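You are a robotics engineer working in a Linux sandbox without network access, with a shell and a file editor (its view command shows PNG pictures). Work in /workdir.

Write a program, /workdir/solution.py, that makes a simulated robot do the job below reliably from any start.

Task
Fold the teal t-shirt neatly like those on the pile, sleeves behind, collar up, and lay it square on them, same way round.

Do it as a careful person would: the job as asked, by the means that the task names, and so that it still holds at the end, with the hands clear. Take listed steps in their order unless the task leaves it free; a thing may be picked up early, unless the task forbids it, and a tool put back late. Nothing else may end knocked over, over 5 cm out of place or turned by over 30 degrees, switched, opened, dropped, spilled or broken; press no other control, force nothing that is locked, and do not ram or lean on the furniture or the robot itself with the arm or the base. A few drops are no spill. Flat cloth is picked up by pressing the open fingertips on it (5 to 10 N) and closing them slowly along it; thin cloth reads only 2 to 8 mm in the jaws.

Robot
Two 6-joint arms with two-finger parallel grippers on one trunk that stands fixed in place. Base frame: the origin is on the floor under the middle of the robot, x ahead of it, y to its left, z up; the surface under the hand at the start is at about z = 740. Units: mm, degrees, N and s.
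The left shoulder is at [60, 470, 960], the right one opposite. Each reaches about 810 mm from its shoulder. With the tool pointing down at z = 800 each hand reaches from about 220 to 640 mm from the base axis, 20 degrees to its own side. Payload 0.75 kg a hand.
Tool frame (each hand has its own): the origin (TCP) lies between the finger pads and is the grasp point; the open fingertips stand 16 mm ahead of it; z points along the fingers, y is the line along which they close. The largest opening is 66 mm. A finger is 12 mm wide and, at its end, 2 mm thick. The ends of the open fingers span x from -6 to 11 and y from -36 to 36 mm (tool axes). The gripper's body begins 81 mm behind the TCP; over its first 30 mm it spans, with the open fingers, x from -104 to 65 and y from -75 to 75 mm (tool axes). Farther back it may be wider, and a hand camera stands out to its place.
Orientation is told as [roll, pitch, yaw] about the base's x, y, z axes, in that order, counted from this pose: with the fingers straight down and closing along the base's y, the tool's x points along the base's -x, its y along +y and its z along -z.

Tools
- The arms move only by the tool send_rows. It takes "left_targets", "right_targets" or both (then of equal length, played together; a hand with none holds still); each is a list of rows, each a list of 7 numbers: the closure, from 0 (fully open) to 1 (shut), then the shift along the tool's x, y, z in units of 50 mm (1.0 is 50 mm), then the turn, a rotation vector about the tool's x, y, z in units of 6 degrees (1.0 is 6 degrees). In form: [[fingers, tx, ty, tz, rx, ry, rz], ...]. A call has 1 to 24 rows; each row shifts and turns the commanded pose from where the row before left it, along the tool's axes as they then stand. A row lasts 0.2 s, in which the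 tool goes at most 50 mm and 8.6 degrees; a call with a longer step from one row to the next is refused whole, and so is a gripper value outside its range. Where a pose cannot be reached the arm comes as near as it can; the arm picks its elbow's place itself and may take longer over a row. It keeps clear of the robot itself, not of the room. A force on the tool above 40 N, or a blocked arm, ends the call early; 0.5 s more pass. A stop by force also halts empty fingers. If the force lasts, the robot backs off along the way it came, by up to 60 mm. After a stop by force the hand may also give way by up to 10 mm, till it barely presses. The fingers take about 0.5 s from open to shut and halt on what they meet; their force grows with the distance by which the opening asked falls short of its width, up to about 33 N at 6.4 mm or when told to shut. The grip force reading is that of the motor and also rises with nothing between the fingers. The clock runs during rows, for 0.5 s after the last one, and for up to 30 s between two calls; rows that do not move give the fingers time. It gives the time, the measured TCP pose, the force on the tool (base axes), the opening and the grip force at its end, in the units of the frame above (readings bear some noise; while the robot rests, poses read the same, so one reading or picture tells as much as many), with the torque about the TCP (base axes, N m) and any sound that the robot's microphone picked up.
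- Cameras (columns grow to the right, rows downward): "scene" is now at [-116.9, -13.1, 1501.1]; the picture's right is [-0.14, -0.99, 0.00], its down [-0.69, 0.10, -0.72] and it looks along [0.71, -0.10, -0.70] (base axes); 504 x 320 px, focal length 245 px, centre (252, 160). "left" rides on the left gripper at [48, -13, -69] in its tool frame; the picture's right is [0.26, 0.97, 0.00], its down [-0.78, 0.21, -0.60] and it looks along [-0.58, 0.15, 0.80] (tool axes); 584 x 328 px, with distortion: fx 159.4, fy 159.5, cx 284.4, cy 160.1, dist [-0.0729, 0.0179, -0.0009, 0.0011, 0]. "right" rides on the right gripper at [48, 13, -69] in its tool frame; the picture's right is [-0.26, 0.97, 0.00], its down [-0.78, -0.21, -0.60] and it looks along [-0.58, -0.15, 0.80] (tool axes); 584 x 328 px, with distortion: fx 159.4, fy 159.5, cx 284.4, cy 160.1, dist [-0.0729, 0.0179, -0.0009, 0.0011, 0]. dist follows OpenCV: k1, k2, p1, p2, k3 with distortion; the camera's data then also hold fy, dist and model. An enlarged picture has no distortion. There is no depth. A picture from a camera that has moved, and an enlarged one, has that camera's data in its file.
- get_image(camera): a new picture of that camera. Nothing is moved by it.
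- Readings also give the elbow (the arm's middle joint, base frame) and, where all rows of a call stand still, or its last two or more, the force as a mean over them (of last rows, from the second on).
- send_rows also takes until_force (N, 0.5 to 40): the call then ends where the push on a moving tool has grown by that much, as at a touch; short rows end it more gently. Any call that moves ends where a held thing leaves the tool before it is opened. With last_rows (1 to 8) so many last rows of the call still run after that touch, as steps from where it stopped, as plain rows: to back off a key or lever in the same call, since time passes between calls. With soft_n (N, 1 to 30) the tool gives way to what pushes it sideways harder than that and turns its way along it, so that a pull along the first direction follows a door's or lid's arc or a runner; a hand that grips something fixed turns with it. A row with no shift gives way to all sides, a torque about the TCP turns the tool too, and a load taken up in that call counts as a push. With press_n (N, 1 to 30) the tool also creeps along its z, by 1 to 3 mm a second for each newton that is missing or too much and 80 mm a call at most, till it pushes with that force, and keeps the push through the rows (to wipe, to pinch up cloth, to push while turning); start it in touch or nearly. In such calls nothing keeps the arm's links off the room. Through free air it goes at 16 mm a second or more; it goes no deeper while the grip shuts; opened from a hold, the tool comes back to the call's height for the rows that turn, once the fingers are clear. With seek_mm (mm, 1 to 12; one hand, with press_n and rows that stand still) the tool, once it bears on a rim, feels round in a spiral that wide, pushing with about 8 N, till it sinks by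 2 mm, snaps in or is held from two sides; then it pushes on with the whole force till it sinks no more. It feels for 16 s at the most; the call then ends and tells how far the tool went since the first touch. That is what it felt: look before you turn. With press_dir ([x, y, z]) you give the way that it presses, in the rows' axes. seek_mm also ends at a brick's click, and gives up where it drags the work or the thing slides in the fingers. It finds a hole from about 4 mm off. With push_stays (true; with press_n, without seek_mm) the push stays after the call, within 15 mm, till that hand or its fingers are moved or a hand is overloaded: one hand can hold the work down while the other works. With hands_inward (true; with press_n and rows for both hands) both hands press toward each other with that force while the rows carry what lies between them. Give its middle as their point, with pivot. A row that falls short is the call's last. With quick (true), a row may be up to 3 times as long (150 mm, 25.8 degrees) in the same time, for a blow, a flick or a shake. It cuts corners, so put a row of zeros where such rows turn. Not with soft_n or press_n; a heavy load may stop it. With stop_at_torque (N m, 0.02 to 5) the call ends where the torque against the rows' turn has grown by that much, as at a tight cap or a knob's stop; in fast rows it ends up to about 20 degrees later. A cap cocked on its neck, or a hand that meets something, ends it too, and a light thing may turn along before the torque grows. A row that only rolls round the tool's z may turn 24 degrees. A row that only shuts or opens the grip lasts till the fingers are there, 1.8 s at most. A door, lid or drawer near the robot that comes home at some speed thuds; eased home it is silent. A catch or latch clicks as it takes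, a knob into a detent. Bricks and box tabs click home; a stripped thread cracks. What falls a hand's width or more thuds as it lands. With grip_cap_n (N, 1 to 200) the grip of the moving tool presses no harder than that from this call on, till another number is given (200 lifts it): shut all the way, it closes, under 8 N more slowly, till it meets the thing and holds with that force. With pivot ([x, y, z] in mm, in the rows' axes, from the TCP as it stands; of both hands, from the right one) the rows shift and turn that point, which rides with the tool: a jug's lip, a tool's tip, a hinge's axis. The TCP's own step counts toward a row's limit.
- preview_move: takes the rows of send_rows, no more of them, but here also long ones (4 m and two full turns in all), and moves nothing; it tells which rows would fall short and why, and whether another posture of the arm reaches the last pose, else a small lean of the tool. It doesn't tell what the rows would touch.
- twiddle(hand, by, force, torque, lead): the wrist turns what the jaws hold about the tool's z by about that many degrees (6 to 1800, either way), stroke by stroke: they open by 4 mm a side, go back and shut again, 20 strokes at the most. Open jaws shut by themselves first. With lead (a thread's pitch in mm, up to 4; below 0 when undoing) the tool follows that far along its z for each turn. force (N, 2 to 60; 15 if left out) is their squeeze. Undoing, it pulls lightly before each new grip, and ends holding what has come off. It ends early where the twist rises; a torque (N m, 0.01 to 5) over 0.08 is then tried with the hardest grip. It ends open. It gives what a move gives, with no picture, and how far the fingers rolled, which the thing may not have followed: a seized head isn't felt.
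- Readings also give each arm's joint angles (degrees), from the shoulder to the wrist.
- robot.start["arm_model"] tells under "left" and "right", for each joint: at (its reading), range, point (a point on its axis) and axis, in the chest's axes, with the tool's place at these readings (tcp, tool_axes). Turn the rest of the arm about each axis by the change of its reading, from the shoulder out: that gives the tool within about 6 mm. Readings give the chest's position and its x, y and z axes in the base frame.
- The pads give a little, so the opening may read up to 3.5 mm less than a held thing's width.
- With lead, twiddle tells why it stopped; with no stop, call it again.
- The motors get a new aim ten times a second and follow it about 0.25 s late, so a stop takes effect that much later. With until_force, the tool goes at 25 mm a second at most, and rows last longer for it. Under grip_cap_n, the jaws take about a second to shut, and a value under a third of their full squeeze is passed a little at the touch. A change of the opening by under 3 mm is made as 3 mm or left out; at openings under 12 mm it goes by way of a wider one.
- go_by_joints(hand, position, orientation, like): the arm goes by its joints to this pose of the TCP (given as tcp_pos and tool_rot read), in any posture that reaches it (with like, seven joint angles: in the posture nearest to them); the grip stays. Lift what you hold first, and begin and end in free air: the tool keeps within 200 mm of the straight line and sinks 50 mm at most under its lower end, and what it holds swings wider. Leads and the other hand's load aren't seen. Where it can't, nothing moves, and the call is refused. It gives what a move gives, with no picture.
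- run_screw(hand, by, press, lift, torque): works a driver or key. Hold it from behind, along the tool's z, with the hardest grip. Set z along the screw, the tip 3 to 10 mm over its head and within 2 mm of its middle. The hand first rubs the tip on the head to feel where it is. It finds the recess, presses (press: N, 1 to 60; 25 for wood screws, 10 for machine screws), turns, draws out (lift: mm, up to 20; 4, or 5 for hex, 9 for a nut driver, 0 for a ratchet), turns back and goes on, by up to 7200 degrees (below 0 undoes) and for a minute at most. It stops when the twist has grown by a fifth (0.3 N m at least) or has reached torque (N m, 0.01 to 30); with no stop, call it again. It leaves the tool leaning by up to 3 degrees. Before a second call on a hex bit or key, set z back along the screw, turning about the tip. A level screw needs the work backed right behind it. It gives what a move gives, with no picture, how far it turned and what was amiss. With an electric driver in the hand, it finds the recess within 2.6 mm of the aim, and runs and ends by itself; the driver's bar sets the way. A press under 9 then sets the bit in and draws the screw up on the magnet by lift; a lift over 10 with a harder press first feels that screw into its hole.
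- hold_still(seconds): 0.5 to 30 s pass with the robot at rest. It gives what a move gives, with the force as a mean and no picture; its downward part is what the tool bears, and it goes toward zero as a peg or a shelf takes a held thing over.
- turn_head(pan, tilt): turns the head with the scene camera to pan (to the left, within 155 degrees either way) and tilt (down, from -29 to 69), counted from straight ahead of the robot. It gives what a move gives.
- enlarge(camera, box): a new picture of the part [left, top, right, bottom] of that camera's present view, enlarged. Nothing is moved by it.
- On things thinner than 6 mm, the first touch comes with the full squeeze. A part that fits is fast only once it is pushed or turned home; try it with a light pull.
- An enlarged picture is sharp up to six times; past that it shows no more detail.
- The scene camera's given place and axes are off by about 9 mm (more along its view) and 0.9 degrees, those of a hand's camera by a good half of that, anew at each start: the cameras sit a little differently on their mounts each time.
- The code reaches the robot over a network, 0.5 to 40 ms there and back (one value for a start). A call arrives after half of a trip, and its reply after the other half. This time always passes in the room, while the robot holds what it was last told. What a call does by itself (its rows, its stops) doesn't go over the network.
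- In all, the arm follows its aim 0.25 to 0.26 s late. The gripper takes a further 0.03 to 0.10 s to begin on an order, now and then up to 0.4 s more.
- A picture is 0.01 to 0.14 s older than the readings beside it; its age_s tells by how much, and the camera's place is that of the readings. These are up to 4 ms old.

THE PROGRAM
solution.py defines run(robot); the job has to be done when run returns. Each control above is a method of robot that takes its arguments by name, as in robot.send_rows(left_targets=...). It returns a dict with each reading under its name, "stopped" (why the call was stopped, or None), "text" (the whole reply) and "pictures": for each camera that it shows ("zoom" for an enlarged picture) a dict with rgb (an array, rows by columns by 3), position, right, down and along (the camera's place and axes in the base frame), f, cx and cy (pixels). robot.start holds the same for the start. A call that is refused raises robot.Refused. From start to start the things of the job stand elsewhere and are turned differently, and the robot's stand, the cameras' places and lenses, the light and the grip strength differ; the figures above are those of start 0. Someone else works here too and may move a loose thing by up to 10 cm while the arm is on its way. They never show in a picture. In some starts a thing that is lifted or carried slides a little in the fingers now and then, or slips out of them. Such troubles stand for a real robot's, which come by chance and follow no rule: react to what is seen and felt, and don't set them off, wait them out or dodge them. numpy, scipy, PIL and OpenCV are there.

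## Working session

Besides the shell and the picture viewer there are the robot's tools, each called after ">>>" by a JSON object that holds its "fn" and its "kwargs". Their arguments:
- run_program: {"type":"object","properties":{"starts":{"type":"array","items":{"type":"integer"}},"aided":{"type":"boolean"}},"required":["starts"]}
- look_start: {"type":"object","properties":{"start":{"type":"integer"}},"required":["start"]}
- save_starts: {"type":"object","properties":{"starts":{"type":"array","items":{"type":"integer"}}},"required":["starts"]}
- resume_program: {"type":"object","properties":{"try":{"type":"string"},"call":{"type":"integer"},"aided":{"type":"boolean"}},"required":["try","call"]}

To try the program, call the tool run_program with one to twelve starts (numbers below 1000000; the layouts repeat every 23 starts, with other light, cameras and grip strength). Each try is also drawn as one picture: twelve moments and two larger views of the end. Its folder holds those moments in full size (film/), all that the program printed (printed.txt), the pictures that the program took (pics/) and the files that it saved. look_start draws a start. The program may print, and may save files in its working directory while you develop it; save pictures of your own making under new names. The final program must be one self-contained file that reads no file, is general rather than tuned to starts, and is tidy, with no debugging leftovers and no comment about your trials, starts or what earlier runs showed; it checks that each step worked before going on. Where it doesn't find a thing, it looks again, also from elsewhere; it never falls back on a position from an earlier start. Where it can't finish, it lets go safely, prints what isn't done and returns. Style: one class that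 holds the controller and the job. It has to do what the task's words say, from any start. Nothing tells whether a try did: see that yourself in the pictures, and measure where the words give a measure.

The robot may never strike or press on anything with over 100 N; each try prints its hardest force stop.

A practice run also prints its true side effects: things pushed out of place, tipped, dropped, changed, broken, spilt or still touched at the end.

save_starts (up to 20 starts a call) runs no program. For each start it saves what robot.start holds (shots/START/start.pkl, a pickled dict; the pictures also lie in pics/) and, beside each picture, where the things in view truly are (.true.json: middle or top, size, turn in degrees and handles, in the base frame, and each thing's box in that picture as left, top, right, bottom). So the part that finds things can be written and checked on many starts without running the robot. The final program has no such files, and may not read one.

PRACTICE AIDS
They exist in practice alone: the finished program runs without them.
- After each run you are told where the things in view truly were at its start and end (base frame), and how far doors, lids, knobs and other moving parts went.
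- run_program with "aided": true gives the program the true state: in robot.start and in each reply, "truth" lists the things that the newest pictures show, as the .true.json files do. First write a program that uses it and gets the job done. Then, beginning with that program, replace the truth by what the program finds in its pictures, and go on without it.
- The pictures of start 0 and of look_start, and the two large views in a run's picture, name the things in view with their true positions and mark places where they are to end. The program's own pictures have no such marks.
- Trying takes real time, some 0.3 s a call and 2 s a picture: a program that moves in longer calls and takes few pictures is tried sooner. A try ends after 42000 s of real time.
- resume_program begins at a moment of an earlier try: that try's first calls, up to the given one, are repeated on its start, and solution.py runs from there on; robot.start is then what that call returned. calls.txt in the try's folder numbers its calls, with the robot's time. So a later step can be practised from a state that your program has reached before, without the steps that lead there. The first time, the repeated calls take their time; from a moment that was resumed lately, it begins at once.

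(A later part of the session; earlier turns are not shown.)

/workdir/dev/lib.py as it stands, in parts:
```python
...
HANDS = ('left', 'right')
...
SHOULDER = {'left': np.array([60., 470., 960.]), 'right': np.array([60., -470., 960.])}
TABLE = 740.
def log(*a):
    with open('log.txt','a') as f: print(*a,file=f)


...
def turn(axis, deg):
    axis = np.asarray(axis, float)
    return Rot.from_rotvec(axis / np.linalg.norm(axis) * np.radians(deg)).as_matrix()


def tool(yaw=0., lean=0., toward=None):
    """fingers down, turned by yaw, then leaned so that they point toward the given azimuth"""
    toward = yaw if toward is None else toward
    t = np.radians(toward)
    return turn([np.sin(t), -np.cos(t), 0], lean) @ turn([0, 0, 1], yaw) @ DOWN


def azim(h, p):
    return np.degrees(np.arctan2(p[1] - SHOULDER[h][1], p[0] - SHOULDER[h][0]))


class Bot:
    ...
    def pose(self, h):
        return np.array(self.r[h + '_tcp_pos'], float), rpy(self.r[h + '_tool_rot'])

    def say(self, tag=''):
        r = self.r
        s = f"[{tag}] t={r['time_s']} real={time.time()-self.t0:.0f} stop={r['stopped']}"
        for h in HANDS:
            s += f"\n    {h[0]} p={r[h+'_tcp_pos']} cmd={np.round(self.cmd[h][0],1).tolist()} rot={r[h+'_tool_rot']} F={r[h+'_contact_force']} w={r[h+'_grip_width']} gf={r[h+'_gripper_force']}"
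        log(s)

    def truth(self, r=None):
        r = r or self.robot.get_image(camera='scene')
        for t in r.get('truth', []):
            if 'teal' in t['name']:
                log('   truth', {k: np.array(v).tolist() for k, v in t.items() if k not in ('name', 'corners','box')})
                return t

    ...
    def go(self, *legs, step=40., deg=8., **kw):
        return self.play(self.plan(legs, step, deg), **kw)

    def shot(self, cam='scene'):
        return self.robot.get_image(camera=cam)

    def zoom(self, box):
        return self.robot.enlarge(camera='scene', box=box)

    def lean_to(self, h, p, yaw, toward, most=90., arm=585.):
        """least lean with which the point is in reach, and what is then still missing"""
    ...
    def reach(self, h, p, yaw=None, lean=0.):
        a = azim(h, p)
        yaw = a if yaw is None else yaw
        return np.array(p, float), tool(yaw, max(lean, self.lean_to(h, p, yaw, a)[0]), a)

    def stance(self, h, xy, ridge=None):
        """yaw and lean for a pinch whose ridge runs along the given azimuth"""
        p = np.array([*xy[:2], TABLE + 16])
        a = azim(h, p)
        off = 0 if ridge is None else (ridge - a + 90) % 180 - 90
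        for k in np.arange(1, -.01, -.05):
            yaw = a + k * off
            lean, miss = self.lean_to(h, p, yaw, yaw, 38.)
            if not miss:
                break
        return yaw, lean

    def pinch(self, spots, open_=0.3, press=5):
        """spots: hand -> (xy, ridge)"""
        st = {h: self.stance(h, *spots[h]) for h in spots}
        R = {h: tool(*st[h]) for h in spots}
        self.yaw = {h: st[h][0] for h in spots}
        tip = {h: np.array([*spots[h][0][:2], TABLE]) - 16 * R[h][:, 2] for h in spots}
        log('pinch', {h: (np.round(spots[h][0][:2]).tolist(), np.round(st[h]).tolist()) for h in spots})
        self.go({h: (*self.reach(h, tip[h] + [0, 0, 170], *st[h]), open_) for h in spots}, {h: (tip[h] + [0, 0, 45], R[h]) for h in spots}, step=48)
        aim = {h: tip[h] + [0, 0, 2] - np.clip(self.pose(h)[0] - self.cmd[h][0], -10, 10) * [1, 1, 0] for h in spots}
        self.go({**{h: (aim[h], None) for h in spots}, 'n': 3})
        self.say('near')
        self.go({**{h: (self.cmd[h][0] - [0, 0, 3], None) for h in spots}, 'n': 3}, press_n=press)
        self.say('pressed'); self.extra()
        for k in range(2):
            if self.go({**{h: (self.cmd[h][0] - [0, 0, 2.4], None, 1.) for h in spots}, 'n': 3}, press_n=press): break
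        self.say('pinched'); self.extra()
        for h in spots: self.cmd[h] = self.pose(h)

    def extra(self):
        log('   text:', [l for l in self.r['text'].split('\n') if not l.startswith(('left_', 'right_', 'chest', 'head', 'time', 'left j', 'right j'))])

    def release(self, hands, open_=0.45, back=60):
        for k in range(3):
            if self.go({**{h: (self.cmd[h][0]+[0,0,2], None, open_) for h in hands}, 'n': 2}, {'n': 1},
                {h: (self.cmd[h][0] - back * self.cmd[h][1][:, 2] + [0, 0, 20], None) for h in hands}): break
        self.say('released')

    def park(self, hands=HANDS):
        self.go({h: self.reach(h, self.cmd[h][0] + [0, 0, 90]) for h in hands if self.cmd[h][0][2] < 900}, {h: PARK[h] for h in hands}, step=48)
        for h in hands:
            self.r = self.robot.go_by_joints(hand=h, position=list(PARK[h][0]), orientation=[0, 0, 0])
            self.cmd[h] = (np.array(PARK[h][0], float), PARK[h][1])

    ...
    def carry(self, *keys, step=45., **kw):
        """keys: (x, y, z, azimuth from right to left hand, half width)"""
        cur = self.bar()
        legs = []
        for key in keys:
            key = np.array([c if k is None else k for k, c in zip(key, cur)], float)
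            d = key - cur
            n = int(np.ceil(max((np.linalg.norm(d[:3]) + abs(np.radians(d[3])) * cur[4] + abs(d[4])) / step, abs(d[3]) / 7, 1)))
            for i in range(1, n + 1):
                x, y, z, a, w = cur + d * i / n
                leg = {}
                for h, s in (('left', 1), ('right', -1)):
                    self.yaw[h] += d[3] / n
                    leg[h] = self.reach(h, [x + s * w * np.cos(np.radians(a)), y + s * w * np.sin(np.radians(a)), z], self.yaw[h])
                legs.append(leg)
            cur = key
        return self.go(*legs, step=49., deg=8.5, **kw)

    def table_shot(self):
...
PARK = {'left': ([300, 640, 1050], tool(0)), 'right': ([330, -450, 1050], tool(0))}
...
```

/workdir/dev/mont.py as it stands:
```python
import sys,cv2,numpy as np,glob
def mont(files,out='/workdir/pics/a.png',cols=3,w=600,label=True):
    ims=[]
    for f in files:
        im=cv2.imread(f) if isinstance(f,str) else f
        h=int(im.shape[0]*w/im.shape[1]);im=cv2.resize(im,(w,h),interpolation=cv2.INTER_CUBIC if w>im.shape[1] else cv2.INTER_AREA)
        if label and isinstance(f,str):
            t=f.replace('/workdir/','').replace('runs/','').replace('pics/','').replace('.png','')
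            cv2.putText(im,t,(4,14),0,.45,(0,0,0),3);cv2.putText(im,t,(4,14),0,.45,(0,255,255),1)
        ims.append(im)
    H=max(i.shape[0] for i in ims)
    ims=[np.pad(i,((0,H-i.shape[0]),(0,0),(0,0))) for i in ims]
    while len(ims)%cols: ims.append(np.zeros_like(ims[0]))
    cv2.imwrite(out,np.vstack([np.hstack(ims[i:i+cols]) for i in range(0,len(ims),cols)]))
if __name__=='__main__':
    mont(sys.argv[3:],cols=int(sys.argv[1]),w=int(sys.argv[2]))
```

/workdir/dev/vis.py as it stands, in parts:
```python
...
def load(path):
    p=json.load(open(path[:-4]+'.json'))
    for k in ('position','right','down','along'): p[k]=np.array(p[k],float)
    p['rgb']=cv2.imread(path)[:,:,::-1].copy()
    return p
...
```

```bash
cd /workdir; grep -v text runs/013_start0/log.txt | sed -E 's/cmd=\[[^]]*\] //' | cut -c1-130; python3 dev/mont.py 2 700 runs/013_start0/pics/*zoom.png
```

```text
[near] t=109.6 real=12 stop=None
    l p=[419.0, 310.7, 760.2] rot=[-0.1, 0.2, -23.9] F=[1.2, -0.2, 3.3] w=33.2 gf=0.1
    r p=[416.9, 6.3, 758.2] rot=[0.1, -3.8, 52.9] F=[-3.6, -3.2, 7.4] w=33.4 gf=0.0
[pressed] t=111.3 real=29 stop=None
    l p=[419.4, 310.5, 759.2] rot=[-0.1, 0.1, -23.9] F=[-0.5, 0.9, 7.2] w=33.2 gf=0.1
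    r p=[417.4, 7.3, 757.9] rot=[0.1, -4.1, 53.0] F=[-3.1, -4.6, 6.7] w=32.5 gf=0.0
[slid] t=115.0 real=66 stop=None
    l p=[585.2, 81.7, 760.6] rot=[0.3, -22.8, -36.7] F=[2.9, -0.7, 6.7] w=33.2 gf=0.0
    r p=[294.5, 60.6, 758.2] rot=[-0.2, 0.0, 66.3] F=[-1.0, -5.3, 4.8] w=32.5 gf=0.0
   truth {'centre': [477.0, 65.0, 751.0], 'top_z': 780.0, 'own_corners': [[247.0, 63.0, 742.0], [293.0, -3.0, 741.0], [602.0, 57.0
```

View /workdir/pics/a.png

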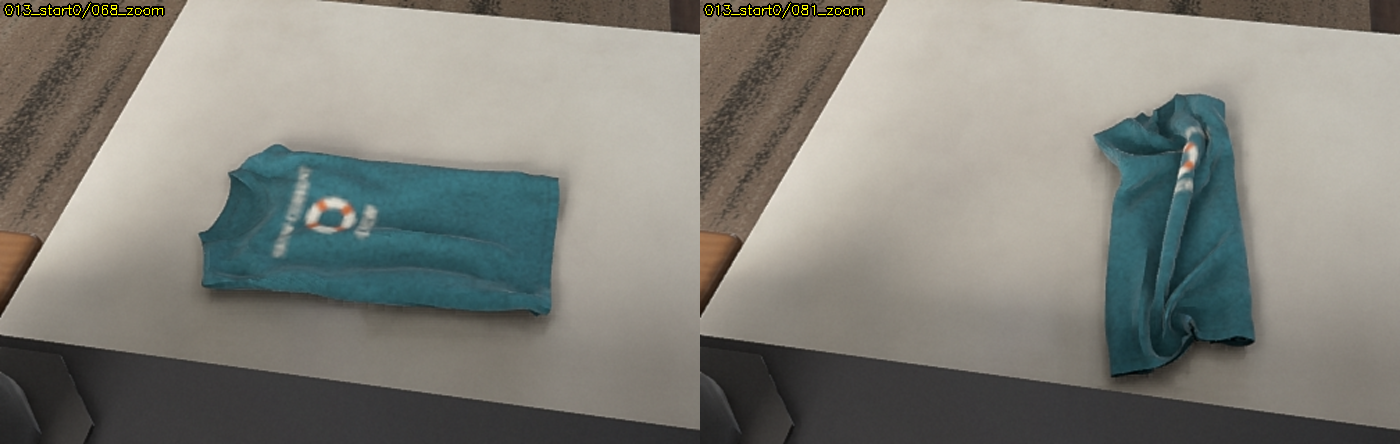

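```bash
cd /workdir; cat > dev/e9.py <<'E'
def run(robot):
    b=Bot(robot)
    for h in HANDS: b.cmd[h]=(np.array(PARK[h][0],float),PARK[h][1]); b.grip[h]=.45
    def at(h,xy,al,z=0):
        p=np.array([*xy,TABLE+16+z]); a=azim(h,p); lean=b.lean_to(h,p,a,a,45)[0]; R=tool(al-(30 if h=='left' else 0),lean,a)
        return np.array([*xy,TABLE+z])-16*R[:,2],R
    def pts(c,al,w=150):
        d=w*np.array([np.cos(np.radians(al)),np.sin(np.radians(al))]); return {'left':c+d,'right':c-d}
    c0=np.array([425,160.]); c1=np.array([440,70.])
    P=pts(c0,90)
    b.go({h:(*at(h,P[h],90,120),.3) for h in HANDS},{h:at(h,P[h],90,40) for h in HANDS},step=48)
    b.go({**{h:at(h,P[h],90,7) for h in HANDS},'n':3}); b.say('near')
    b.go({**{h:at(h,P[h],90,4) for h in HANDS},'n':3},press_n=2); b.say('pressed')
    legs=[]
    for t in np.linspace(0,1,17)[1:]:
        P=pts(c0+(c1-c0)*t,90-90*t,150+6*t); legs.append({h:at(h,P[h],90-90*t,4) for h in HANDS})
    b.go(*legs,press_n=2); b.say('slid')
    for h in HANDS: b.cmd[h]=b.pose(h)
    b.go({h:(b.cmd[h][0]+[0,0,60],None) for h in HANDS})
    b.park(); b.table_shot()
E
cat dev/lib.py dev/e9.py > solution.py
```

```text
(no output)
```

>>> {"fn": "resume_program", "kwargs": {"try": "runs/010_start0", "call": 52, "aided": true}}

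```text
start 0: the program ran to its end; ended at 123 s after 11 calls; force stops 0; side effects: none; picture: runs/014_start0/film.png
truly, at the start (base frame, mm): teal crew t-shirt middle [446.0, 159.0, 768.0], its own corners (two of the hem, then the upper outer ends) [[381.0, 168.0, 742.0], [421.0, 85.0, 742.0], [455.0, 63.0, 741.0], [391.0, 234.0, 741.0]], the middle of its top edge [547.0, 152.0, 742.0], 21% lying open; folded red crew t-shirt middle [342.0, -359.0, 771.0], turned -90.0 degrees; folded blue crew t-shirt middle [353.0, -367.0, 750.0], turned -92.0 degrees
truly, at the end (base frame, mm): teal crew t-shirt middle [472.0, 75.0, 747.0], its own corners (two of the hem, then the upper outer ends) [[246.0, 103.0, 742.0], [260.0, -14.0, 742.0], [578.0, 66.0, 741.0], [594.0, 96.0, 741.0]], the middle of its top edge [664.0, 84.0, 742.0], 59% lying open; folded red crew t-shirt middle [342.0, -359.0, 771.0], turned -90.0 degrees; folded blue crew t-shirt middle [353.0, -367.0, 750.0], turned -92.0 degrees
```

```bash
cd /workdir; grep -v text runs/014_start0/log.txt | sed -E 's/cmd=\[[^]]*\] //' | cut -c1-130; python3 dev/mont.py 2 700 runs/014_start0/pics/*zoom.png
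```

```text
[near] t=109.3 real=8 stop=None
    l p=[424.6, 311.3, 761.7] rot=[0.3, -0.1, 60.0] F=[1.0, -0.1, 3.5] w=45.1 gf=0.1
    r p=[421.5, 4.7, 758.4] rot=[-2.7, -3.6, 89.9] F=[-3.2, -4.3, 6.2] w=45.8 gf=0.4
[pressed] t=110.4 real=17 stop=None
    l p=[424.7, 311.3, 760.9] rot=[0.2, -0.1, 60.0] F=[0.3, 0.5, 4.6] w=45.1 gf=0.1
    r p=[421.5, 4.8, 758.4] rot=[-2.7, -3.7, 89.9] F=[-3.8, -4.7, 5.0] w=45.8 gf=0.1
[slid] t=114.3 real=51 stop=None
    l p=[591.7, 83.4, 762.3] rot=[-2.8, -23.8, -28.5] F=[1.3, -0.3, 3.9] w=45.4 gf=0.0
    r p=[286.6, 62.8, 757.7] rot=[-1.1, 0.4, 0.1] F=[-2.6, -5.6, 4.7] w=45.8 gf=0.5
   truth {'centre': [472.0, 75.0, 747.0], 'top_z': 773.0, 'own_corners': [[246.0, 103.0, 742.0], [260.0, -14.0, 742.0], [578.0, 66
```

View /workdir/pics/a.png

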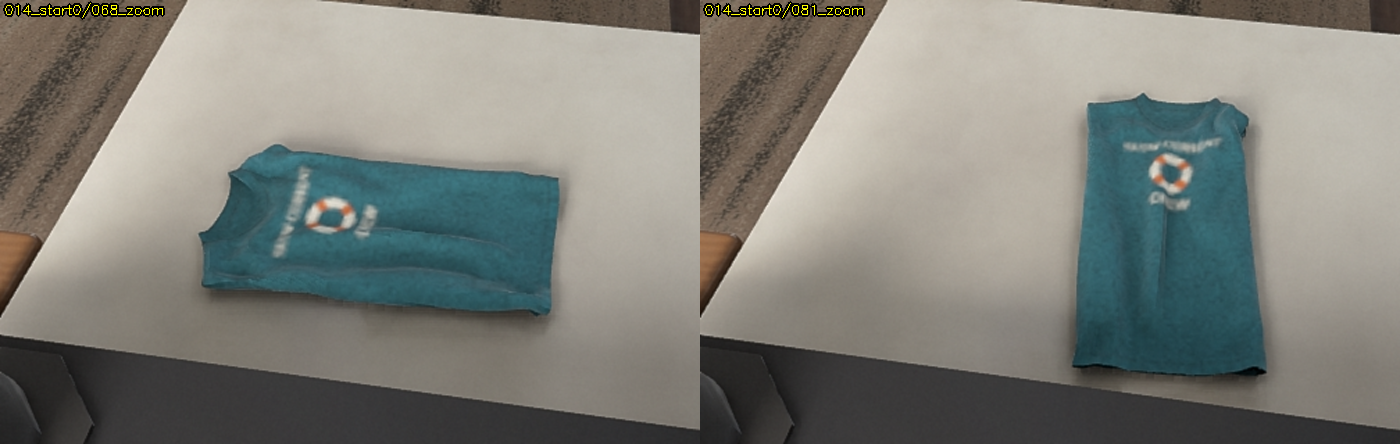

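```bash
cd /workdir; python3 - <<'E'
import pickle,numpy as np
s=pickle.load(open('shots/0/start.pkl','rb'))
m=s['arm_model']
for h in m:
    print(h)
    v=m[h]
    if isinstance(v,dict):
        for k in v:
            if isinstance(v[k],list) and isinstance(v[k][0],dict):
                for j in v[k]: print('  ',j)
            else: print('  ',k,v[k])
print(s.keys())
E
python3 dev/mont.py 2 700 runs/014_start0/film/10*.png runs/014_start0/film/11*.png
```

```text
left
   at [24.3, -7.94, 0.01, 112.1, 0.04, 76.9, 24.17]
   range [[-175.0, 175.0], [-104.0, 70.0], [0.0, 0.0], [2.0, 178.0], [-175.0, 175.0], [-105.0, 126.0], [-175.0, 175.0]]
   point [[60.0, 470.0, -48.1], [60.0, 470.0, 0.0], [60.0, 470.0, 0.0], [76.0, 462.8, 305.4], [252.7, 383.0, 256.4], [341.1, 343.1, 232.0], [339.3, 343.8, 127.2]]
   axis [[0.0, 0.0, -1.0], [0.4115, 0.9114, 0.0], [0.0, 0.0, 0.0], [0.4115, 0.9114, 0.0], [-0.8837, 0.399, 0.2446], [0.4113, 0.9115, -0.0008], [0.0172, -0.0069, 0.9998]]
   slides [False, False, False, False, False, False, False]
   tcp [337.7, 344.5, 32.3]
   tool_axes [[-0.9999, 0.0013, 0.0164], [0.0014, 1.0, 0.0069], [-0.0164, 0.0069, -0.9998]]
right
   at [56.1, 35.55, 0.0, 54.76, 0.06, 91.07, 55.65]
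   range [[-175.0, 175.0], [-104.0, 70.0], [0.0, 0.0], [2.0, 178.0], [-175.0, 175.0], [-105.0, 126.0], [-175.0, 175.0]]
   point [[60.0, -470.0, -48.0], [60.0, -470.0, 0.0], [60.0, -470.0, 0.0], [184.3, -285.0, 209.4], [295.9, -119.0, 208.4], [351.7, -36.0, 207.8], [350.2, -38.1, 103.1]]
   axis [[0.0, 0.0, 1.0], [-0.83, 0.5578, 0.0], [0.0, 0.0, 0.0], [-0.83, 0.5578, 0.0], [0.5578, 0.83, -0.0054], [-0.83, 0.5578, 0.001], [-0.0142, -0.0193, -0.9997]]
   slides [False, False, False, False, False, False, False]
   tcp [348.9, -39.9, 8.1]
   tool_axes [[-0.9999, -0.0069, 0.0136], [-0.0072, 0.9998, -0.0192], [-0.0134, -0.0193, -0.9997]]
dict_keys(['stopped', 'text', 'time_s', 'left_tcp_pos', 'left_tool_rot', 'left_contact_force', 'left_ft_torque', 'left_grip_width', 'left_gripper_force', 'left_joint angles', 'left_elbow', 'right_tcp_pos', 'right_tool_rot', 'right_contact_force', 'right_ft_torque', 'right_grip_width', 'right_gripper_force', 'right_joint angles', 'right_elbow', 'chest position', 'chest axes', 'head pan, tilt', 'pictures', 'arm_model'])
```

View /workdir/pics/a.png

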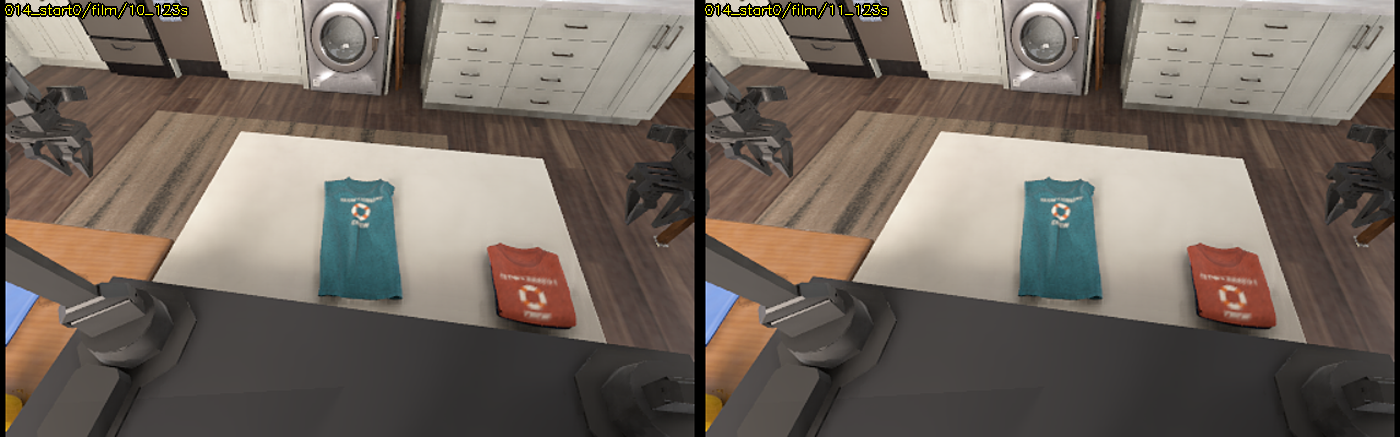

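```bash
cd /workdir; cat >> dev/lib.py <<'E'


def vec(a):
    return np.array([np.cos(np.radians(a)), np.sin(np.radians(a))])


def at(b, h, xy, yaw, z=0., most=45):
    p = np.array([*xy, TABLE + 16 + z]); a = azim(h, p); lean = b.lean_to(h, p, a, a, most)[0]; R = tool(yaw, lean, a)
    return np.array([*xy, TABLE + z]) - 16 * R[:, 2], R


def slide(b, spots, c0, c1, deg, z=0., press=2, open_=.3):
    """spots: hand -> (xy, yaw)"""
    def leg(t, dz):
        M = turn([0, 0, 1], deg * t)[:2, :2]
        return {h: at(b, h, np.add(c0, np.subtract(c1, c0) * t) + M @ np.subtract(p, c0), y + deg * t, z + dz) for h, (p, y) in spots.items()}
    b.go({h: (*v, open_) for h, v in leg(0, 120).items()}, leg(0, 40), step=48)
    b.go({**leg(0, 7), 'n': 3}); b.say('near')
    b.go({**leg(0, 4), 'n': 3}, press_n=press); b.say('pressed')
    n = int(max(3, abs(deg) / 6, np.linalg.norm(np.subtract(c1, c0)) / 15))
    b.go(*[leg(t, 4) for t in np.linspace(0, 1, n + 1)[1:]], press_n=press); b.say('slid')
    for h in spots: b.cmd[h] = b.pose(h)
    b.go({h: (b.cmd[h][0] + [0, 0, 60], None) for h in spots})


def wide_shot(b):
    b.r = b.robot.turn_head(pan=-12, tilt=55)
    p = b.shot()['pictures']['scene']
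    P = np.array([[x, y, TABLE] for x in (200, 680) for y in (-520, 200)]) - p['position']
    z = P @ p['along']; u = p['cx'] + p['f'] * (P @ p['right']) / z; v = p['cy'] + p['f'] * (P @ p['down']) / z
    r = b.zoom([int(u.min()), int(v.min()), int(u.max()), int(v.max())])
    log([(t['name'][:10], t['centre'], t.get('yaw')) for t in r.get('truth', [])])
    return b.truth(r)
E
python3 - <<'E'
s=open('/workdir/dev/lib.py').read()
s=s.replace("""        for k in range(2):
            if self.go({**{h: (self.cmd[h][0] - [0, 0, 2.4], None, 1.) for h in spots}, 'n': 3}, press_n=press): break""","""        for k in range(2):
            if self.go({**{h: (self.cmd[h][0] - [0, 0, 1], None, 1.) for h in spots}, 'n': 1}, press_n=press): break""")
s=s.replace("self.say('pressed'); self.extra()","self.say('pressed')").replace("self.say('pinched'); self.extra()","self.say('pinched')")
open('/workdir/dev/lib.py','w').write(s)
E
cat > dev/e10.py <<'E'
def run(robot):
    b=Bot(robot)
    for h in HANDS: b.cmd[h]=(np.array(PARK[h][0],float),PARK[h][1]); b.grip[h]=.45
    slide(b,{'left':((425,310),60),'right':((425,10),90)},(425,160),(430,55),-90)
    b.pinch({'left':((432,135),-90),'right':((432,-22),90)},.3)
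    b.carry((None,None,860,None,None),(None,None,1040,None,None)); b.say('hang')
    b.carry((470,-215,1040,110,None),(478,-235,1015,112,None)); b.say('above'); wide_shot(b)
    b.carry((455,-248,985,110,None),(300,-325,835,98,None),(250,-340,812,90,None),step=30); b.say('laid'); wide_shot(b)
    b.release(HANDS); b.park(); wide_shot(b); b.say('end')
E
cat dev/lib.py dev/e10.py > solution.py
```

```text
(no output)
```

>>> {"fn": "resume_program", "kwargs": {"try": "runs/010_start0", "call": 52, "aided": true}}

```text
start 0: the program ran to its end; ended at 144 s after 26 calls; force stops 0; side effects: none; picture: runs/015_start0/film.png
truly, at the start (base frame, mm): teal crew t-shirt middle [446.0, 159.0, 768.0], its own corners (two of the hem, then the upper outer ends) [[381.0, 168.0, 742.0], [421.0, 85.0, 742.0], [455.0, 63.0, 741.0], [391.0, 234.0, 741.0]], the middle of its top edge [547.0, 152.0, 742.0], 21% lying open; folded red crew t-shirt middle [342.0, -359.0, 771.0], turned -90.0 degrees; folded blue crew t-shirt middle [353.0, -367.0, 750.0], turned -92.0 degrees
truly, at the end (base frame, mm): teal crew t-shirt middle [351.0, -312.0, 781.0], its own corners (two of the hem, then the upper outer ends) [[395.0, -241.0, 751.0], [450.0, -445.0, 781.0], [496.0, -411.0, 741.0], [346.0, -236.0, 759.0]], the middle of its top edge [393.0, -224.0, 742.0], 39% lying open; folded red crew t-shirt middle [342.0, -359.0, 771.0], turned -90.0 degrees; folded blue crew t-shirt middle [353.0, -367.0, 750.0], turned -92.0 degrees
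```

```bash
cd /workdir; grep -v text runs/015_start0/log.txt | sed -E 's/F=\[[^]]*\] //' | cut -c1-150 | sed -n 17,60p; python3 dev/mont.py 2 800 $(ls runs/015_start0/pics/*zoom.png | tail -3)
```

```text
[pinched] t=121.8 real=88 stop=None
    l p=[445.6, 143.3, 760.8] cmd=[422.0, 125.0, 754.0] rot=[0.9, -1.0, -85.4] w=8.0 gf=7.5
    r p=[409.0, -8.1, 759.2] cmd=[442.0, -32.0, 754.0] rot=[0.5, -0.4, 94.2] w=8.0 gf=5.3
[hang] t=123.9 real=110 stop=None
    l p=[432.5, 126.1, 1027.0] cmd=[445.6, 143.3, 1040.0] rot=[-0.9, 1.0, -92.3] w=7.3 gf=5.7
    r p=[403.2, -4.5, 1013.7] cmd=[409.0, -8.1, 1040.0] rot=[-9.4, -12.5, 91.6] w=2.9 gf=30.6
[above] t=127.0 real=137 stop=None
    l p=[396.7, -185.3, 998.7] cmd=[448.8, -162.8, 1015.0] rot=[-6.9, -60.0, -55.8] w=7.3 gf=4.6
    r p=[508.5, -332.2, 1003.4] cmd=[507.2, -307.2, 1015.0] rot=[0.6, -0.6, 121.1] w=2.9 gf=29.7
[('teal crew ', [462.0, -272.0, 895.0], None), ('folded red', [342.0, -359.0, 771.0], -90.0), ('folded blu', [353.0, -367.0, 750.0], -92.0)]
   truth {'centre': [462.0, -272.0, 895.0], 'top_z': 1012.0, 'own_corners': [[430.0, -249.0, 809.0], [519.0, -395.0, 838.0], [532.0, -381.0, 776.0], [
[laid] t=131.0 real=178 stop=None
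    l p=[228.3, -250.4, 819.4] cmd=[250.0, -262.1, 812.0] rot=[-6.2, -55.0, -70.2] w=7.1 gf=4.5
    r p=[306.3, -410.5, 827.0] cmd=[250.0, -417.9, 812.0] rot=[0.3, -0.6, 107.8] w=2.9 gf=29.9
[('teal crew ', [351.0, -314.0, 784.0], None), ('folded red', [342.0, -359.0, 771.0], -90.0), ('folded blu', [353.0, -367.0, 750.0], -92.0)]
   truth {'centre': [351.0, -314.0, 784.0], 'top_z': 832.0, 'own_corners': [[395.0, -240.0, 751.0], [450.0, -444.0, 783.0], [496.0, -411.0, 741.0], [3
[released] t=133.5 real=208 stop=None
    l p=[219.3, -203.2, 857.0] cmd=[236.9, -211.6, 861.5] rot=[-5.7, -54.1, -71.0] w=36.3 gf=0.0
    r p=[300.3, -414.0, 901.7] cmd=[250.0, -417.9, 892.0] rot=[0.5, -0.7, 107.5] w=36.5 gf=0.2
[('teal crew ', [351.0, -312.0, 781.0], None), ('folded red', [342.0, -359.0, 771.0], -90.0), ('folded blu', [353.0, -367.0, 750.0], -92.0)]
   truth {'centre': [351.0, -312.0, 781.0], 'top_z': 814.0, 'own_corners': [[395.0, -241.0, 751.0], [450.0, -445.0, 781.0], [496.0, -411.0, 741.0], [3
[end] t=143.8 real=219 stop=None
    l p=[300.6, 639.6, 1043.7] cmd=[300.0, 640.0, 1050.0] rot=[-0.6, 1.2, -0.2] w=36.3 gf=0.0
    r p=[330.5, -448.2, 1044.9] cmd=[330.0, -450.0, 1050.0] rot=[0.1, 1.2, 0.8] w=36.5 gf=0.0
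```

View /workdir/pics/a.png

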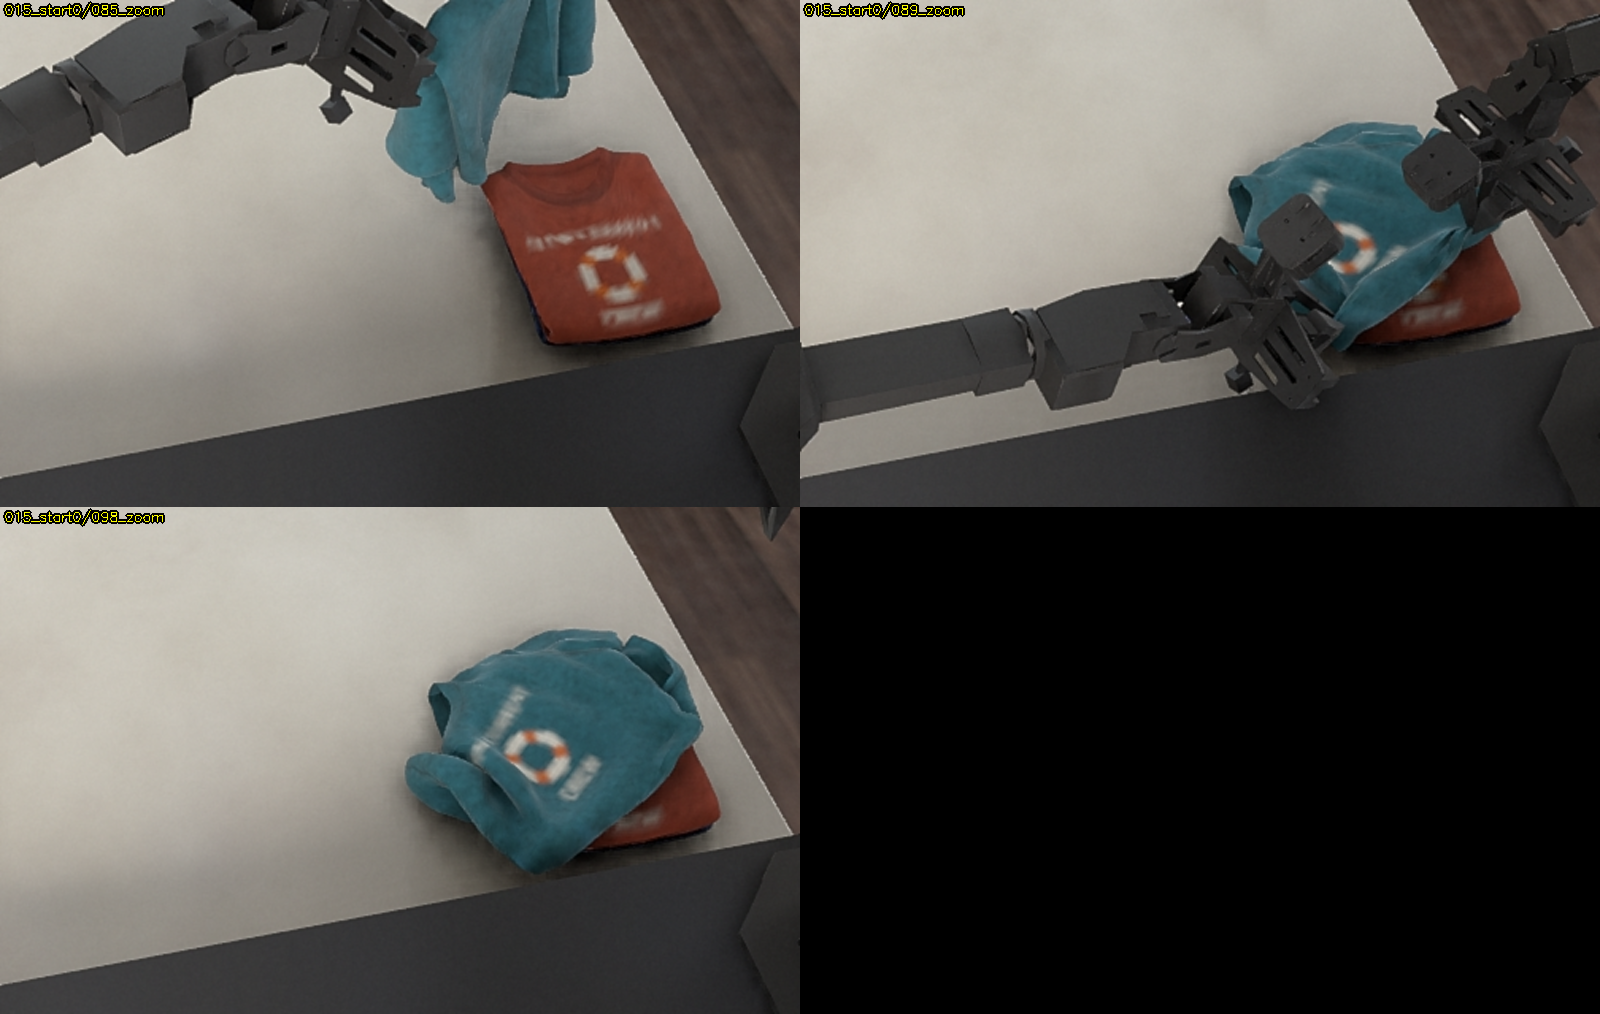

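```bash
cd /workdir; python3 - <<'E'
s=open('/workdir/dev/lib.py').read()
s=s.replace("def pinch(self, spots, open_=0.3, press=5):","def pinch(self, spots, open_=0.3, press=5, least=0.):")
s=s.replace("        R = {h: tool(*st[h]) for h in spots}\n","        st = {h: (y, max(l, least)) for h, (y, l) in st.items()}; self.least = least\n        R = {h: tool(*st[h]) for h in spots}\n")
s=s.replace("self.go({h: (*self.reach(h, tip[h] + [0, 0, 170], *st[h]), open_) for h in spots},","self.go({h: (*self.hold(h, tip[h] + [0, 0, 120], *st[h]), open_) for h in spots},")
s=s.replace("        for h in spots: self.cmd[h] = self.pose(h)\n","        for h in spots: self.cmd[h] = (self.cmd[h][0] + R[h][:, 2] * ((self.pose(h)[0] - self.cmd[h][0]) @ R[h][:, 2] + 2), R[h])\n")
s=s.replace("    def stance(self","""    def hold(self, h, p, yaw, lean=0.):
        '''leaned about the closing axis by lean, and further outward if the reach needs it'''
        R = tool(yaw, lean); a = np.radians(azim(h, p)); p = np.array(p, float)
        for extra in np.arange(0, 90, .5):
            S = turn([np.sin(a), -np.cos(a), 0], extra) @ R
            if np.linalg.norm(p - 200 * S[:, 2] - SHOULDER[h]) < 588 or S[2, 2] > -.35: break
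        return p, S

    def stance(self""")
s=s.replace("leg[h] = self.reach(h, [x + s * w * np.cos(np.radians(a)), y + s * w * np.sin(np.radians(a)), z], self.yaw[h])","leg[h] = self.hold(h, [x + s * w * np.cos(np.radians(a)), y + s * w * np.sin(np.radians(a)), z], self.yaw[h], self.least)")
open('/workdir/dev/lib.py','w').write(s)
E
cat > dev/e10.py <<'E'
def run(robot):
    b=Bot(robot)
    for h in HANDS: b.cmd[h]=(np.array(PARK[h][0],float),PARK[h][1]); b.grip[h]=.45
    slide(b,{'left':((425,310),60),'right':((425,10),90)},(425,160),(430,55),-90)
    b.pinch({'left':((432,135),-90),'right':((432,-22),90)},.2,least=24)
    b.carry((None,None,860,None,None),(None,None,1030,None,None)); b.say('hang')
    b.r=robot.turn_head(pan=10,tilt=45); b.zoom([170,70,334,200])
    b.carry((470,None,1000,None,None),(450,None,960,None,None),(300,None,800,None,None),(260,None,775,None,None),step=30); b.say('laid'); b.table_shot()
    b.carry((330,None,860,None,None),(430,None,1040,None,None))
    b.carry((470,-215,1040,110,None),(478,-235,1015,112,None)); b.say('above'); wide_shot(b)
    b.carry((455,-248,985,110,None),(300,-325,835,98,None),(250,-340,812,90,None),step=30); b.say('laid'); wide_shot(b)
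    b.release(HANDS); b.park(); wide_shot(b); b.say('end')
E
cat dev/lib.py dev/e10.py > solution.py
```

```text
(no output)
```

>>> {"fn": "resume_program", "kwargs": {"try": "runs/010_start0", "call": 52, "aided": true}}

```text
start 0: the program ran to its end; ended at 156 s after 33 calls; force stops 0; side effects: none; picture: runs/016_start0/film.png
truly, at the start (base frame, mm): teal crew t-shirt middle [446.0, 159.0, 768.0], its own corners (two of the hem, then the upper outer ends) [[381.0, 168.0, 742.0], [421.0, 85.0, 742.0], [455.0, 63.0, 741.0], [391.0, 234.0, 741.0]], the middle of its top edge [547.0, 152.0, 742.0], 21% lying open; folded red crew t-shirt middle [342.0, -359.0, 771.0], turned -90.0 degrees; folded blue crew t-shirt middle [353.0, -367.0, 750.0], turned -92.0 degrees
truly, at the end (base frame, mm): teal crew t-shirt middle [330.0, -314.0, 781.0], its own corners (two of the hem, then the upper outer ends) [[391.0, -245.0, 767.0], [408.0, -425.0, 797.0], [408.0, -323.0, 783.0], [370.0, -213.0, 741.0]], the middle of its top edge [454.0, -291.0, 775.0], 38% lying open; folded red crew t-shirt middle [342.0, -359.0, 771.0], turned -90.0 degrees; folded blue crew t-shirt middle [353.0, -367.0, 750.0], turned -92.0 degrees
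```

```bash
cd /workdir; grep -v -E "text|truth|teal" runs/016_start0/log.txt | sed -E 's/F=\[[^]]*\] //' | cut -c1-150 | sed -n 14,35p; python3 dev/mont.py 3 600 $(ls runs/016_start0/pics/*zoom.png | tail -5)
```

```text
[pressed] t=120.4 real=101 stop=None
    l p=[431.2, 140.0, 759.9] cmd=[437.3, 145.5, 753.6] rot=[0.1, -24.5, -91.1] w=51.2 gf=0.1
    r p=[428.7, -24.1, 758.7] cmd=[436.9, -31.4, 753.6] rot=[0.5, -24.9, 89.8] w=51.7 gf=0.3
[pinched] t=126.0 real=196 stop=None
    l p=[433.4, 140.5, 759.9] cmd=[437.3, 145.5, 752.6] rot=[0.5, -24.5, -91.2] w=7.3 gf=11.2
    r p=[431.3, -22.9, 758.9] cmd=[436.9, -31.4, 752.6] rot=[0.1, -25.2, 90.1] w=6.1 gf=12.5
[hang] t=128.1 real=220 stop=None
    l p=[429.6, 146.4, 1015.7] cmd=[437.3, 146.6, 1030.0] rot=[-1.6, -23.1, -90.8] w=6.9 gf=9.6
    r p=[430.7, -30.0, 1012.2] cmd=[436.9, -31.5, 1030.0] rot=[1.5, -23.1, 89.7] w=5.0 gf=33.3
[laid] t=132.5 real=258 stop=None
    l p=[259.4, 146.1, 778.1] cmd=[260.2, 146.6, 775.0] rot=[0.7, -24.5, -91.2] w=6.9 gf=9.2
    r p=[258.4, -27.2, 777.5] cmd=[259.8, -31.5, 775.0] rot=[0.0, -24.8, 89.7] w=5.0 gf=32.7
[above] t=138.3 real=322 stop=None
    l p=[434.8, -150.8, 1011.0] cmd=[444.6, -152.4, 1015.0] rot=[10.2, -55.7, -76.0] w=6.7 gf=9.2
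    r p=[503.1, -316.4, 1010.0] cmd=[511.4, -317.6, 1015.0] rot=[0.6, -25.2, 111.5] w=4.8 gf=32.7
[laid] t=143.0 real=374 stop=None
    l p=[249.3, -245.2, 806.4] cmd=[250.0, -250.9, 812.0] rot=[12.4, -51.4, -98.1] w=6.7 gf=9.3
    r p=[247.7, -421.4, 808.2] cmd=[250.0, -429.1, 812.0] rot=[0.0, -25.4, 90.3] w=5.0 gf=32.7
[released] t=146.4 real=421 stop=None
    l p=[233.4, -199.0, 847.7] cmd=[243.8, -203.1, 867.7] rot=[11.7, -50.7, -98.3] w=36.1 gf=0.2
    r p=[238.6, -445.8, 877.0] cmd=[250.1, -453.5, 886.8] rot=[0.6, -25.7, 89.8] w=35.9 gf=0.0
[end] t=155.8 real=436 stop=None
```

View /workdir/pics/a.png

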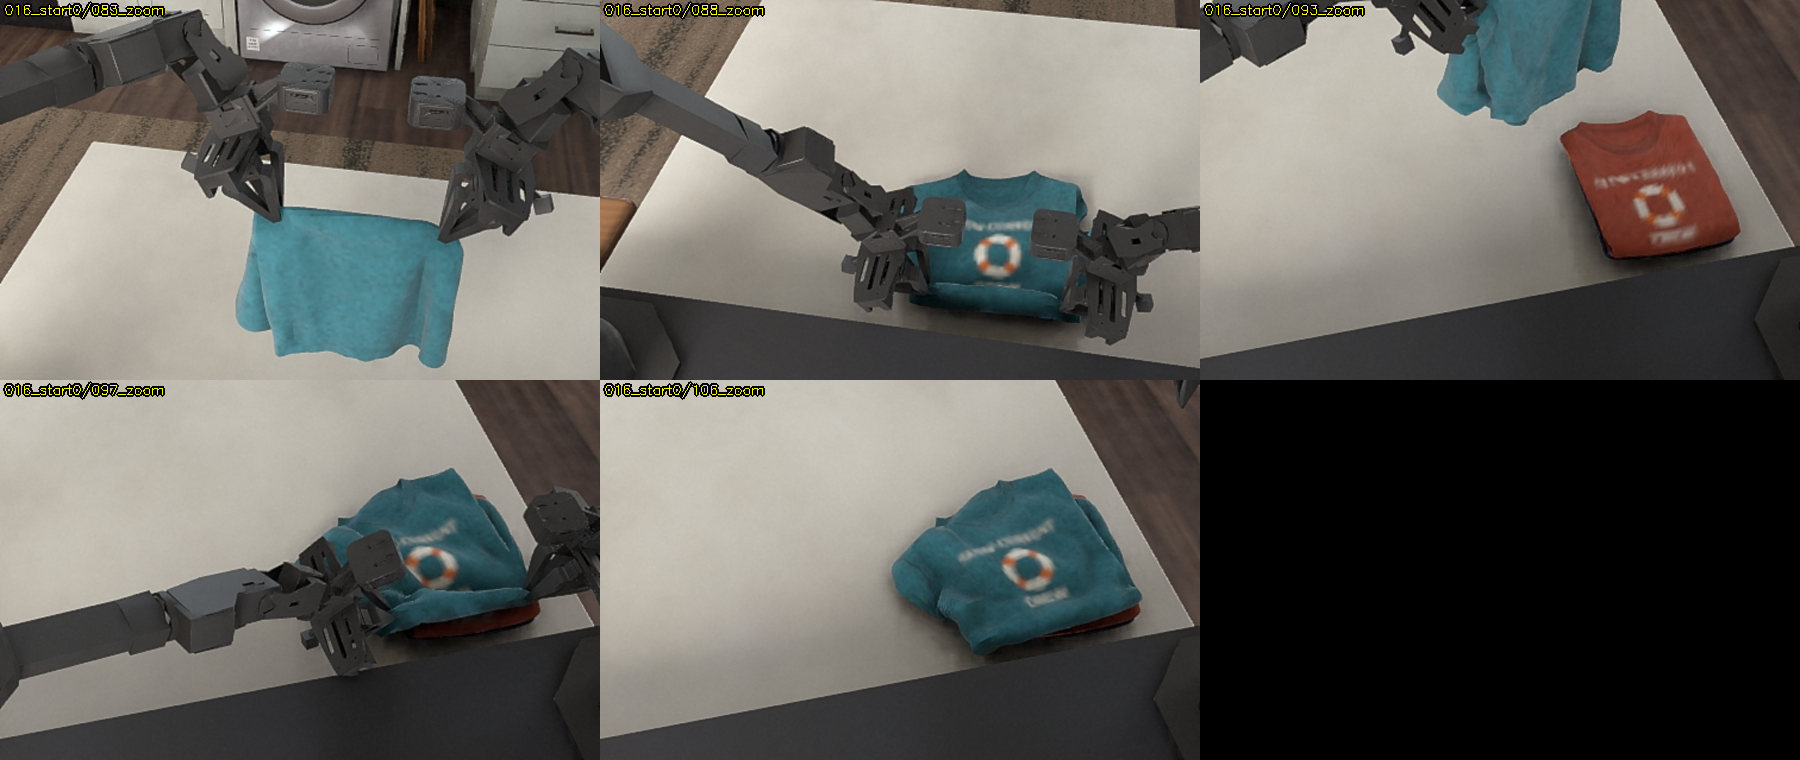

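```bash
cd /workdir; cat > dev/e11.py <<'E'
def run(robot):
    b=Bot(robot)
    for h in HANDS: b.cmd[h]=(np.array(PARK[h][0],float),PARK[h][1]); b.grip[h]=.45
    slide(b,{'right':((342,-359),0)},(342,-359),(360,-235),0,z=41,press=4,open_=0); b.park(['right'])
    r=b.shot(); P=[t for t in r['truth'] if 'red' in t['name']][0]; log([(t['name'][:10], t['centre'], t.get('yaw')) for t in r.get('truth', [])])
    c=np.array(P['centre'][:2]); psi=P['yaw']+90; u=vec(psi)
    slide(b,{'left':((425,310),60),'right':((425,10),90)},(425,160),(430,90),-90)
    b.pinch({'left':((432,170),-90),'right':((432,13),90)},.2,least=24)
    b.carry((None,None,860,None,None),(None,None,1045,None,None)); b.say('hang')
    K=lambda s,z:(*(c+s*u),z,90+psi,None)
    b.carry(K(125,1045))
    b.carry(K(105,1002),K(-55,842),K(-98,815),step=30); b.say('laid')
    b.release(HANDS); b.park(); wide_shot(b)
    slide(b,{'right':(c,0)},c,c+[0,-50],0,z=56,press=2,open_=0); b.park(['right']); wide_shot(b); b.say('end')
E
cat dev/lib.py dev/e11.py > solution.py
```

```text
(no output)
```

>>> {"fn": "resume_program", "kwargs": {"try": "runs/010_start0", "call": 52, "aided": true}}

```text
start 0: the program ran to its end; ended at 170 s after 38 calls; force stops 0; side effects: crew pile was pushed out of place; picture: runs/017_start0/film.png
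truly, at the start (base frame, mm): teal crew t-shirt middle [446.0, 159.0, 768.0], its own corners (two of the hem, then the upper outer ends) [[381.0, 168.0, 742.0], [421.0, 85.0, 742.0], [455.0, 63.0, 741.0], [391.0, 234.0, 741.0]], the middle of its top edge [547.0, 152.0, 742.0], 21% lying open; folded red crew t-shirt middle [342.0, -359.0, 771.0], turned -90.0 degrees; folded blue crew t-shirt middle [353.0, -367.0, 750.0], turned -92.0 degrees
truly, at the end (base frame, mm): teal crew t-shirt middle [336.0, -253.0, 783.0], its own corners (two of the hem, then the upper outer ends) [[396.0, -198.0, 781.0], [403.0, -384.0, 762.0], [426.0, -297.0, 787.0], [386.0, -146.0, 754.0]], the middle of its top edge [457.0, -235.0, 780.0], 38% lying open; folded blue crew t-shirt middle [354.0, -353.0, 750.0], turned -92.0 degrees
```

```bash
cd /workdir; grep  -E "teal" runs/017_start0/log.txt; grep -A2 -E "slid|pinched|hang|laid" runs/017_start0/log.txt| sed -E 's/cmd=\[[^]]*\] //' | cut -c1-150; python3 dev/mont.py 2 800 $(ls runs/017_start0/pics/*zoom.png | tail -2)
```

```text
[('teal crew ', [424.0, 190.0, 748.0], None), ('folded blu', [354.0, -353.0, 750.0], -92.0), ('folded red', [358.0, -245.0, 767.0], -89.0)]
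[('teal crew ', [337.0, -234.0, 782.0], None), ('folded blu', [354.0, -353.0, 750.0], -92.0), ('folded red', [358.0, -245.0, 767.0], -89.0)]
[('teal crew ', [336.0, -253.0, 783.0], None), ('folded blu', [354.0, -353.0, 750.0], -92.0), ('folded red', [358.0, -245.0, 769.0], -89.0)]
[slid] t=110.9 real=8 stop=None
    l p=[298.4, 637.5, 1045.2] rot=[-0.5, 0.8, -0.3] F=[-2.0, -0.5, -0.8] w=36.3 gf=0.1
    r p=[358.3, -244.6, 792.8] rot=[-0.8, 0.7, -0.3] F=[-3.0, -5.2, 5.7] w=65.9 gf=0.6
--
[slid] t=124.2 real=94 stop=None
    l p=[577.9, 100.7, 761.7] rot=[-1.6, -16.5, -28.7] F=[2.4, -0.2, 6.5] w=45.4 gf=0.6
    r p=[285.1, 80.4, 759.2] rot=[3.4, -1.6, -0.4] F=[0.4, -2.0, 9.7] w=46.2 gf=1.2
--
[pinched] t=136.3 real=196 stop=None
    l p=[432.4, 176.4, 760.1] rot=[0.2, -24.7, -91.5] F=[-1.3, -0.4, 8.5] w=6.5 gf=14.9
    r p=[430.5, 11.4, 758.5] rot=[0.0, -25.5, 90.6] F=[-1.1, 0.2, 6.4] w=6.3 gf=11.9
[hang] t=138.4 real=220 stop=None
    l p=[429.9, 182.2, 1031.2] rot=[-1.6, -23.4, -90.9] F=[0.8, 0.3, -2.1] w=6.5 gf=14.0
    r p=[431.3, 3.5, 1025.0] rot=[-2.2, -27.5, 91.5] F=[1.3, 2.3, -1.0] w=6.1 gf=11.3
[laid] t=144.4 real=298 stop=None
    l p=[249.0, -152.4, 812.9] rot=[0.4, -23.6, -91.4] F=[0.4, -3.1, 0.2] w=6.3 gf=13.6
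    r p=[258.0, -335.0, 812.9] rot=[0.6, -25.2, 90.0] F=[1.7, 0.4, -0.3] w=6.1 gf=11.8
--
[slid] t=165.3 real=469 stop=None
    l p=[299.7, 641.1, 1043.2] rot=[-0.7, 1.1, -0.1] F=[2.2, 1.6, 0.4] w=36.3 gf=0.1
    r p=[354.5, -293.3, 804.2] rot=[-0.4, 1.1, 0.1] F=[2.0, 2.4, 0.0] w=65.3 gf=0.0
```

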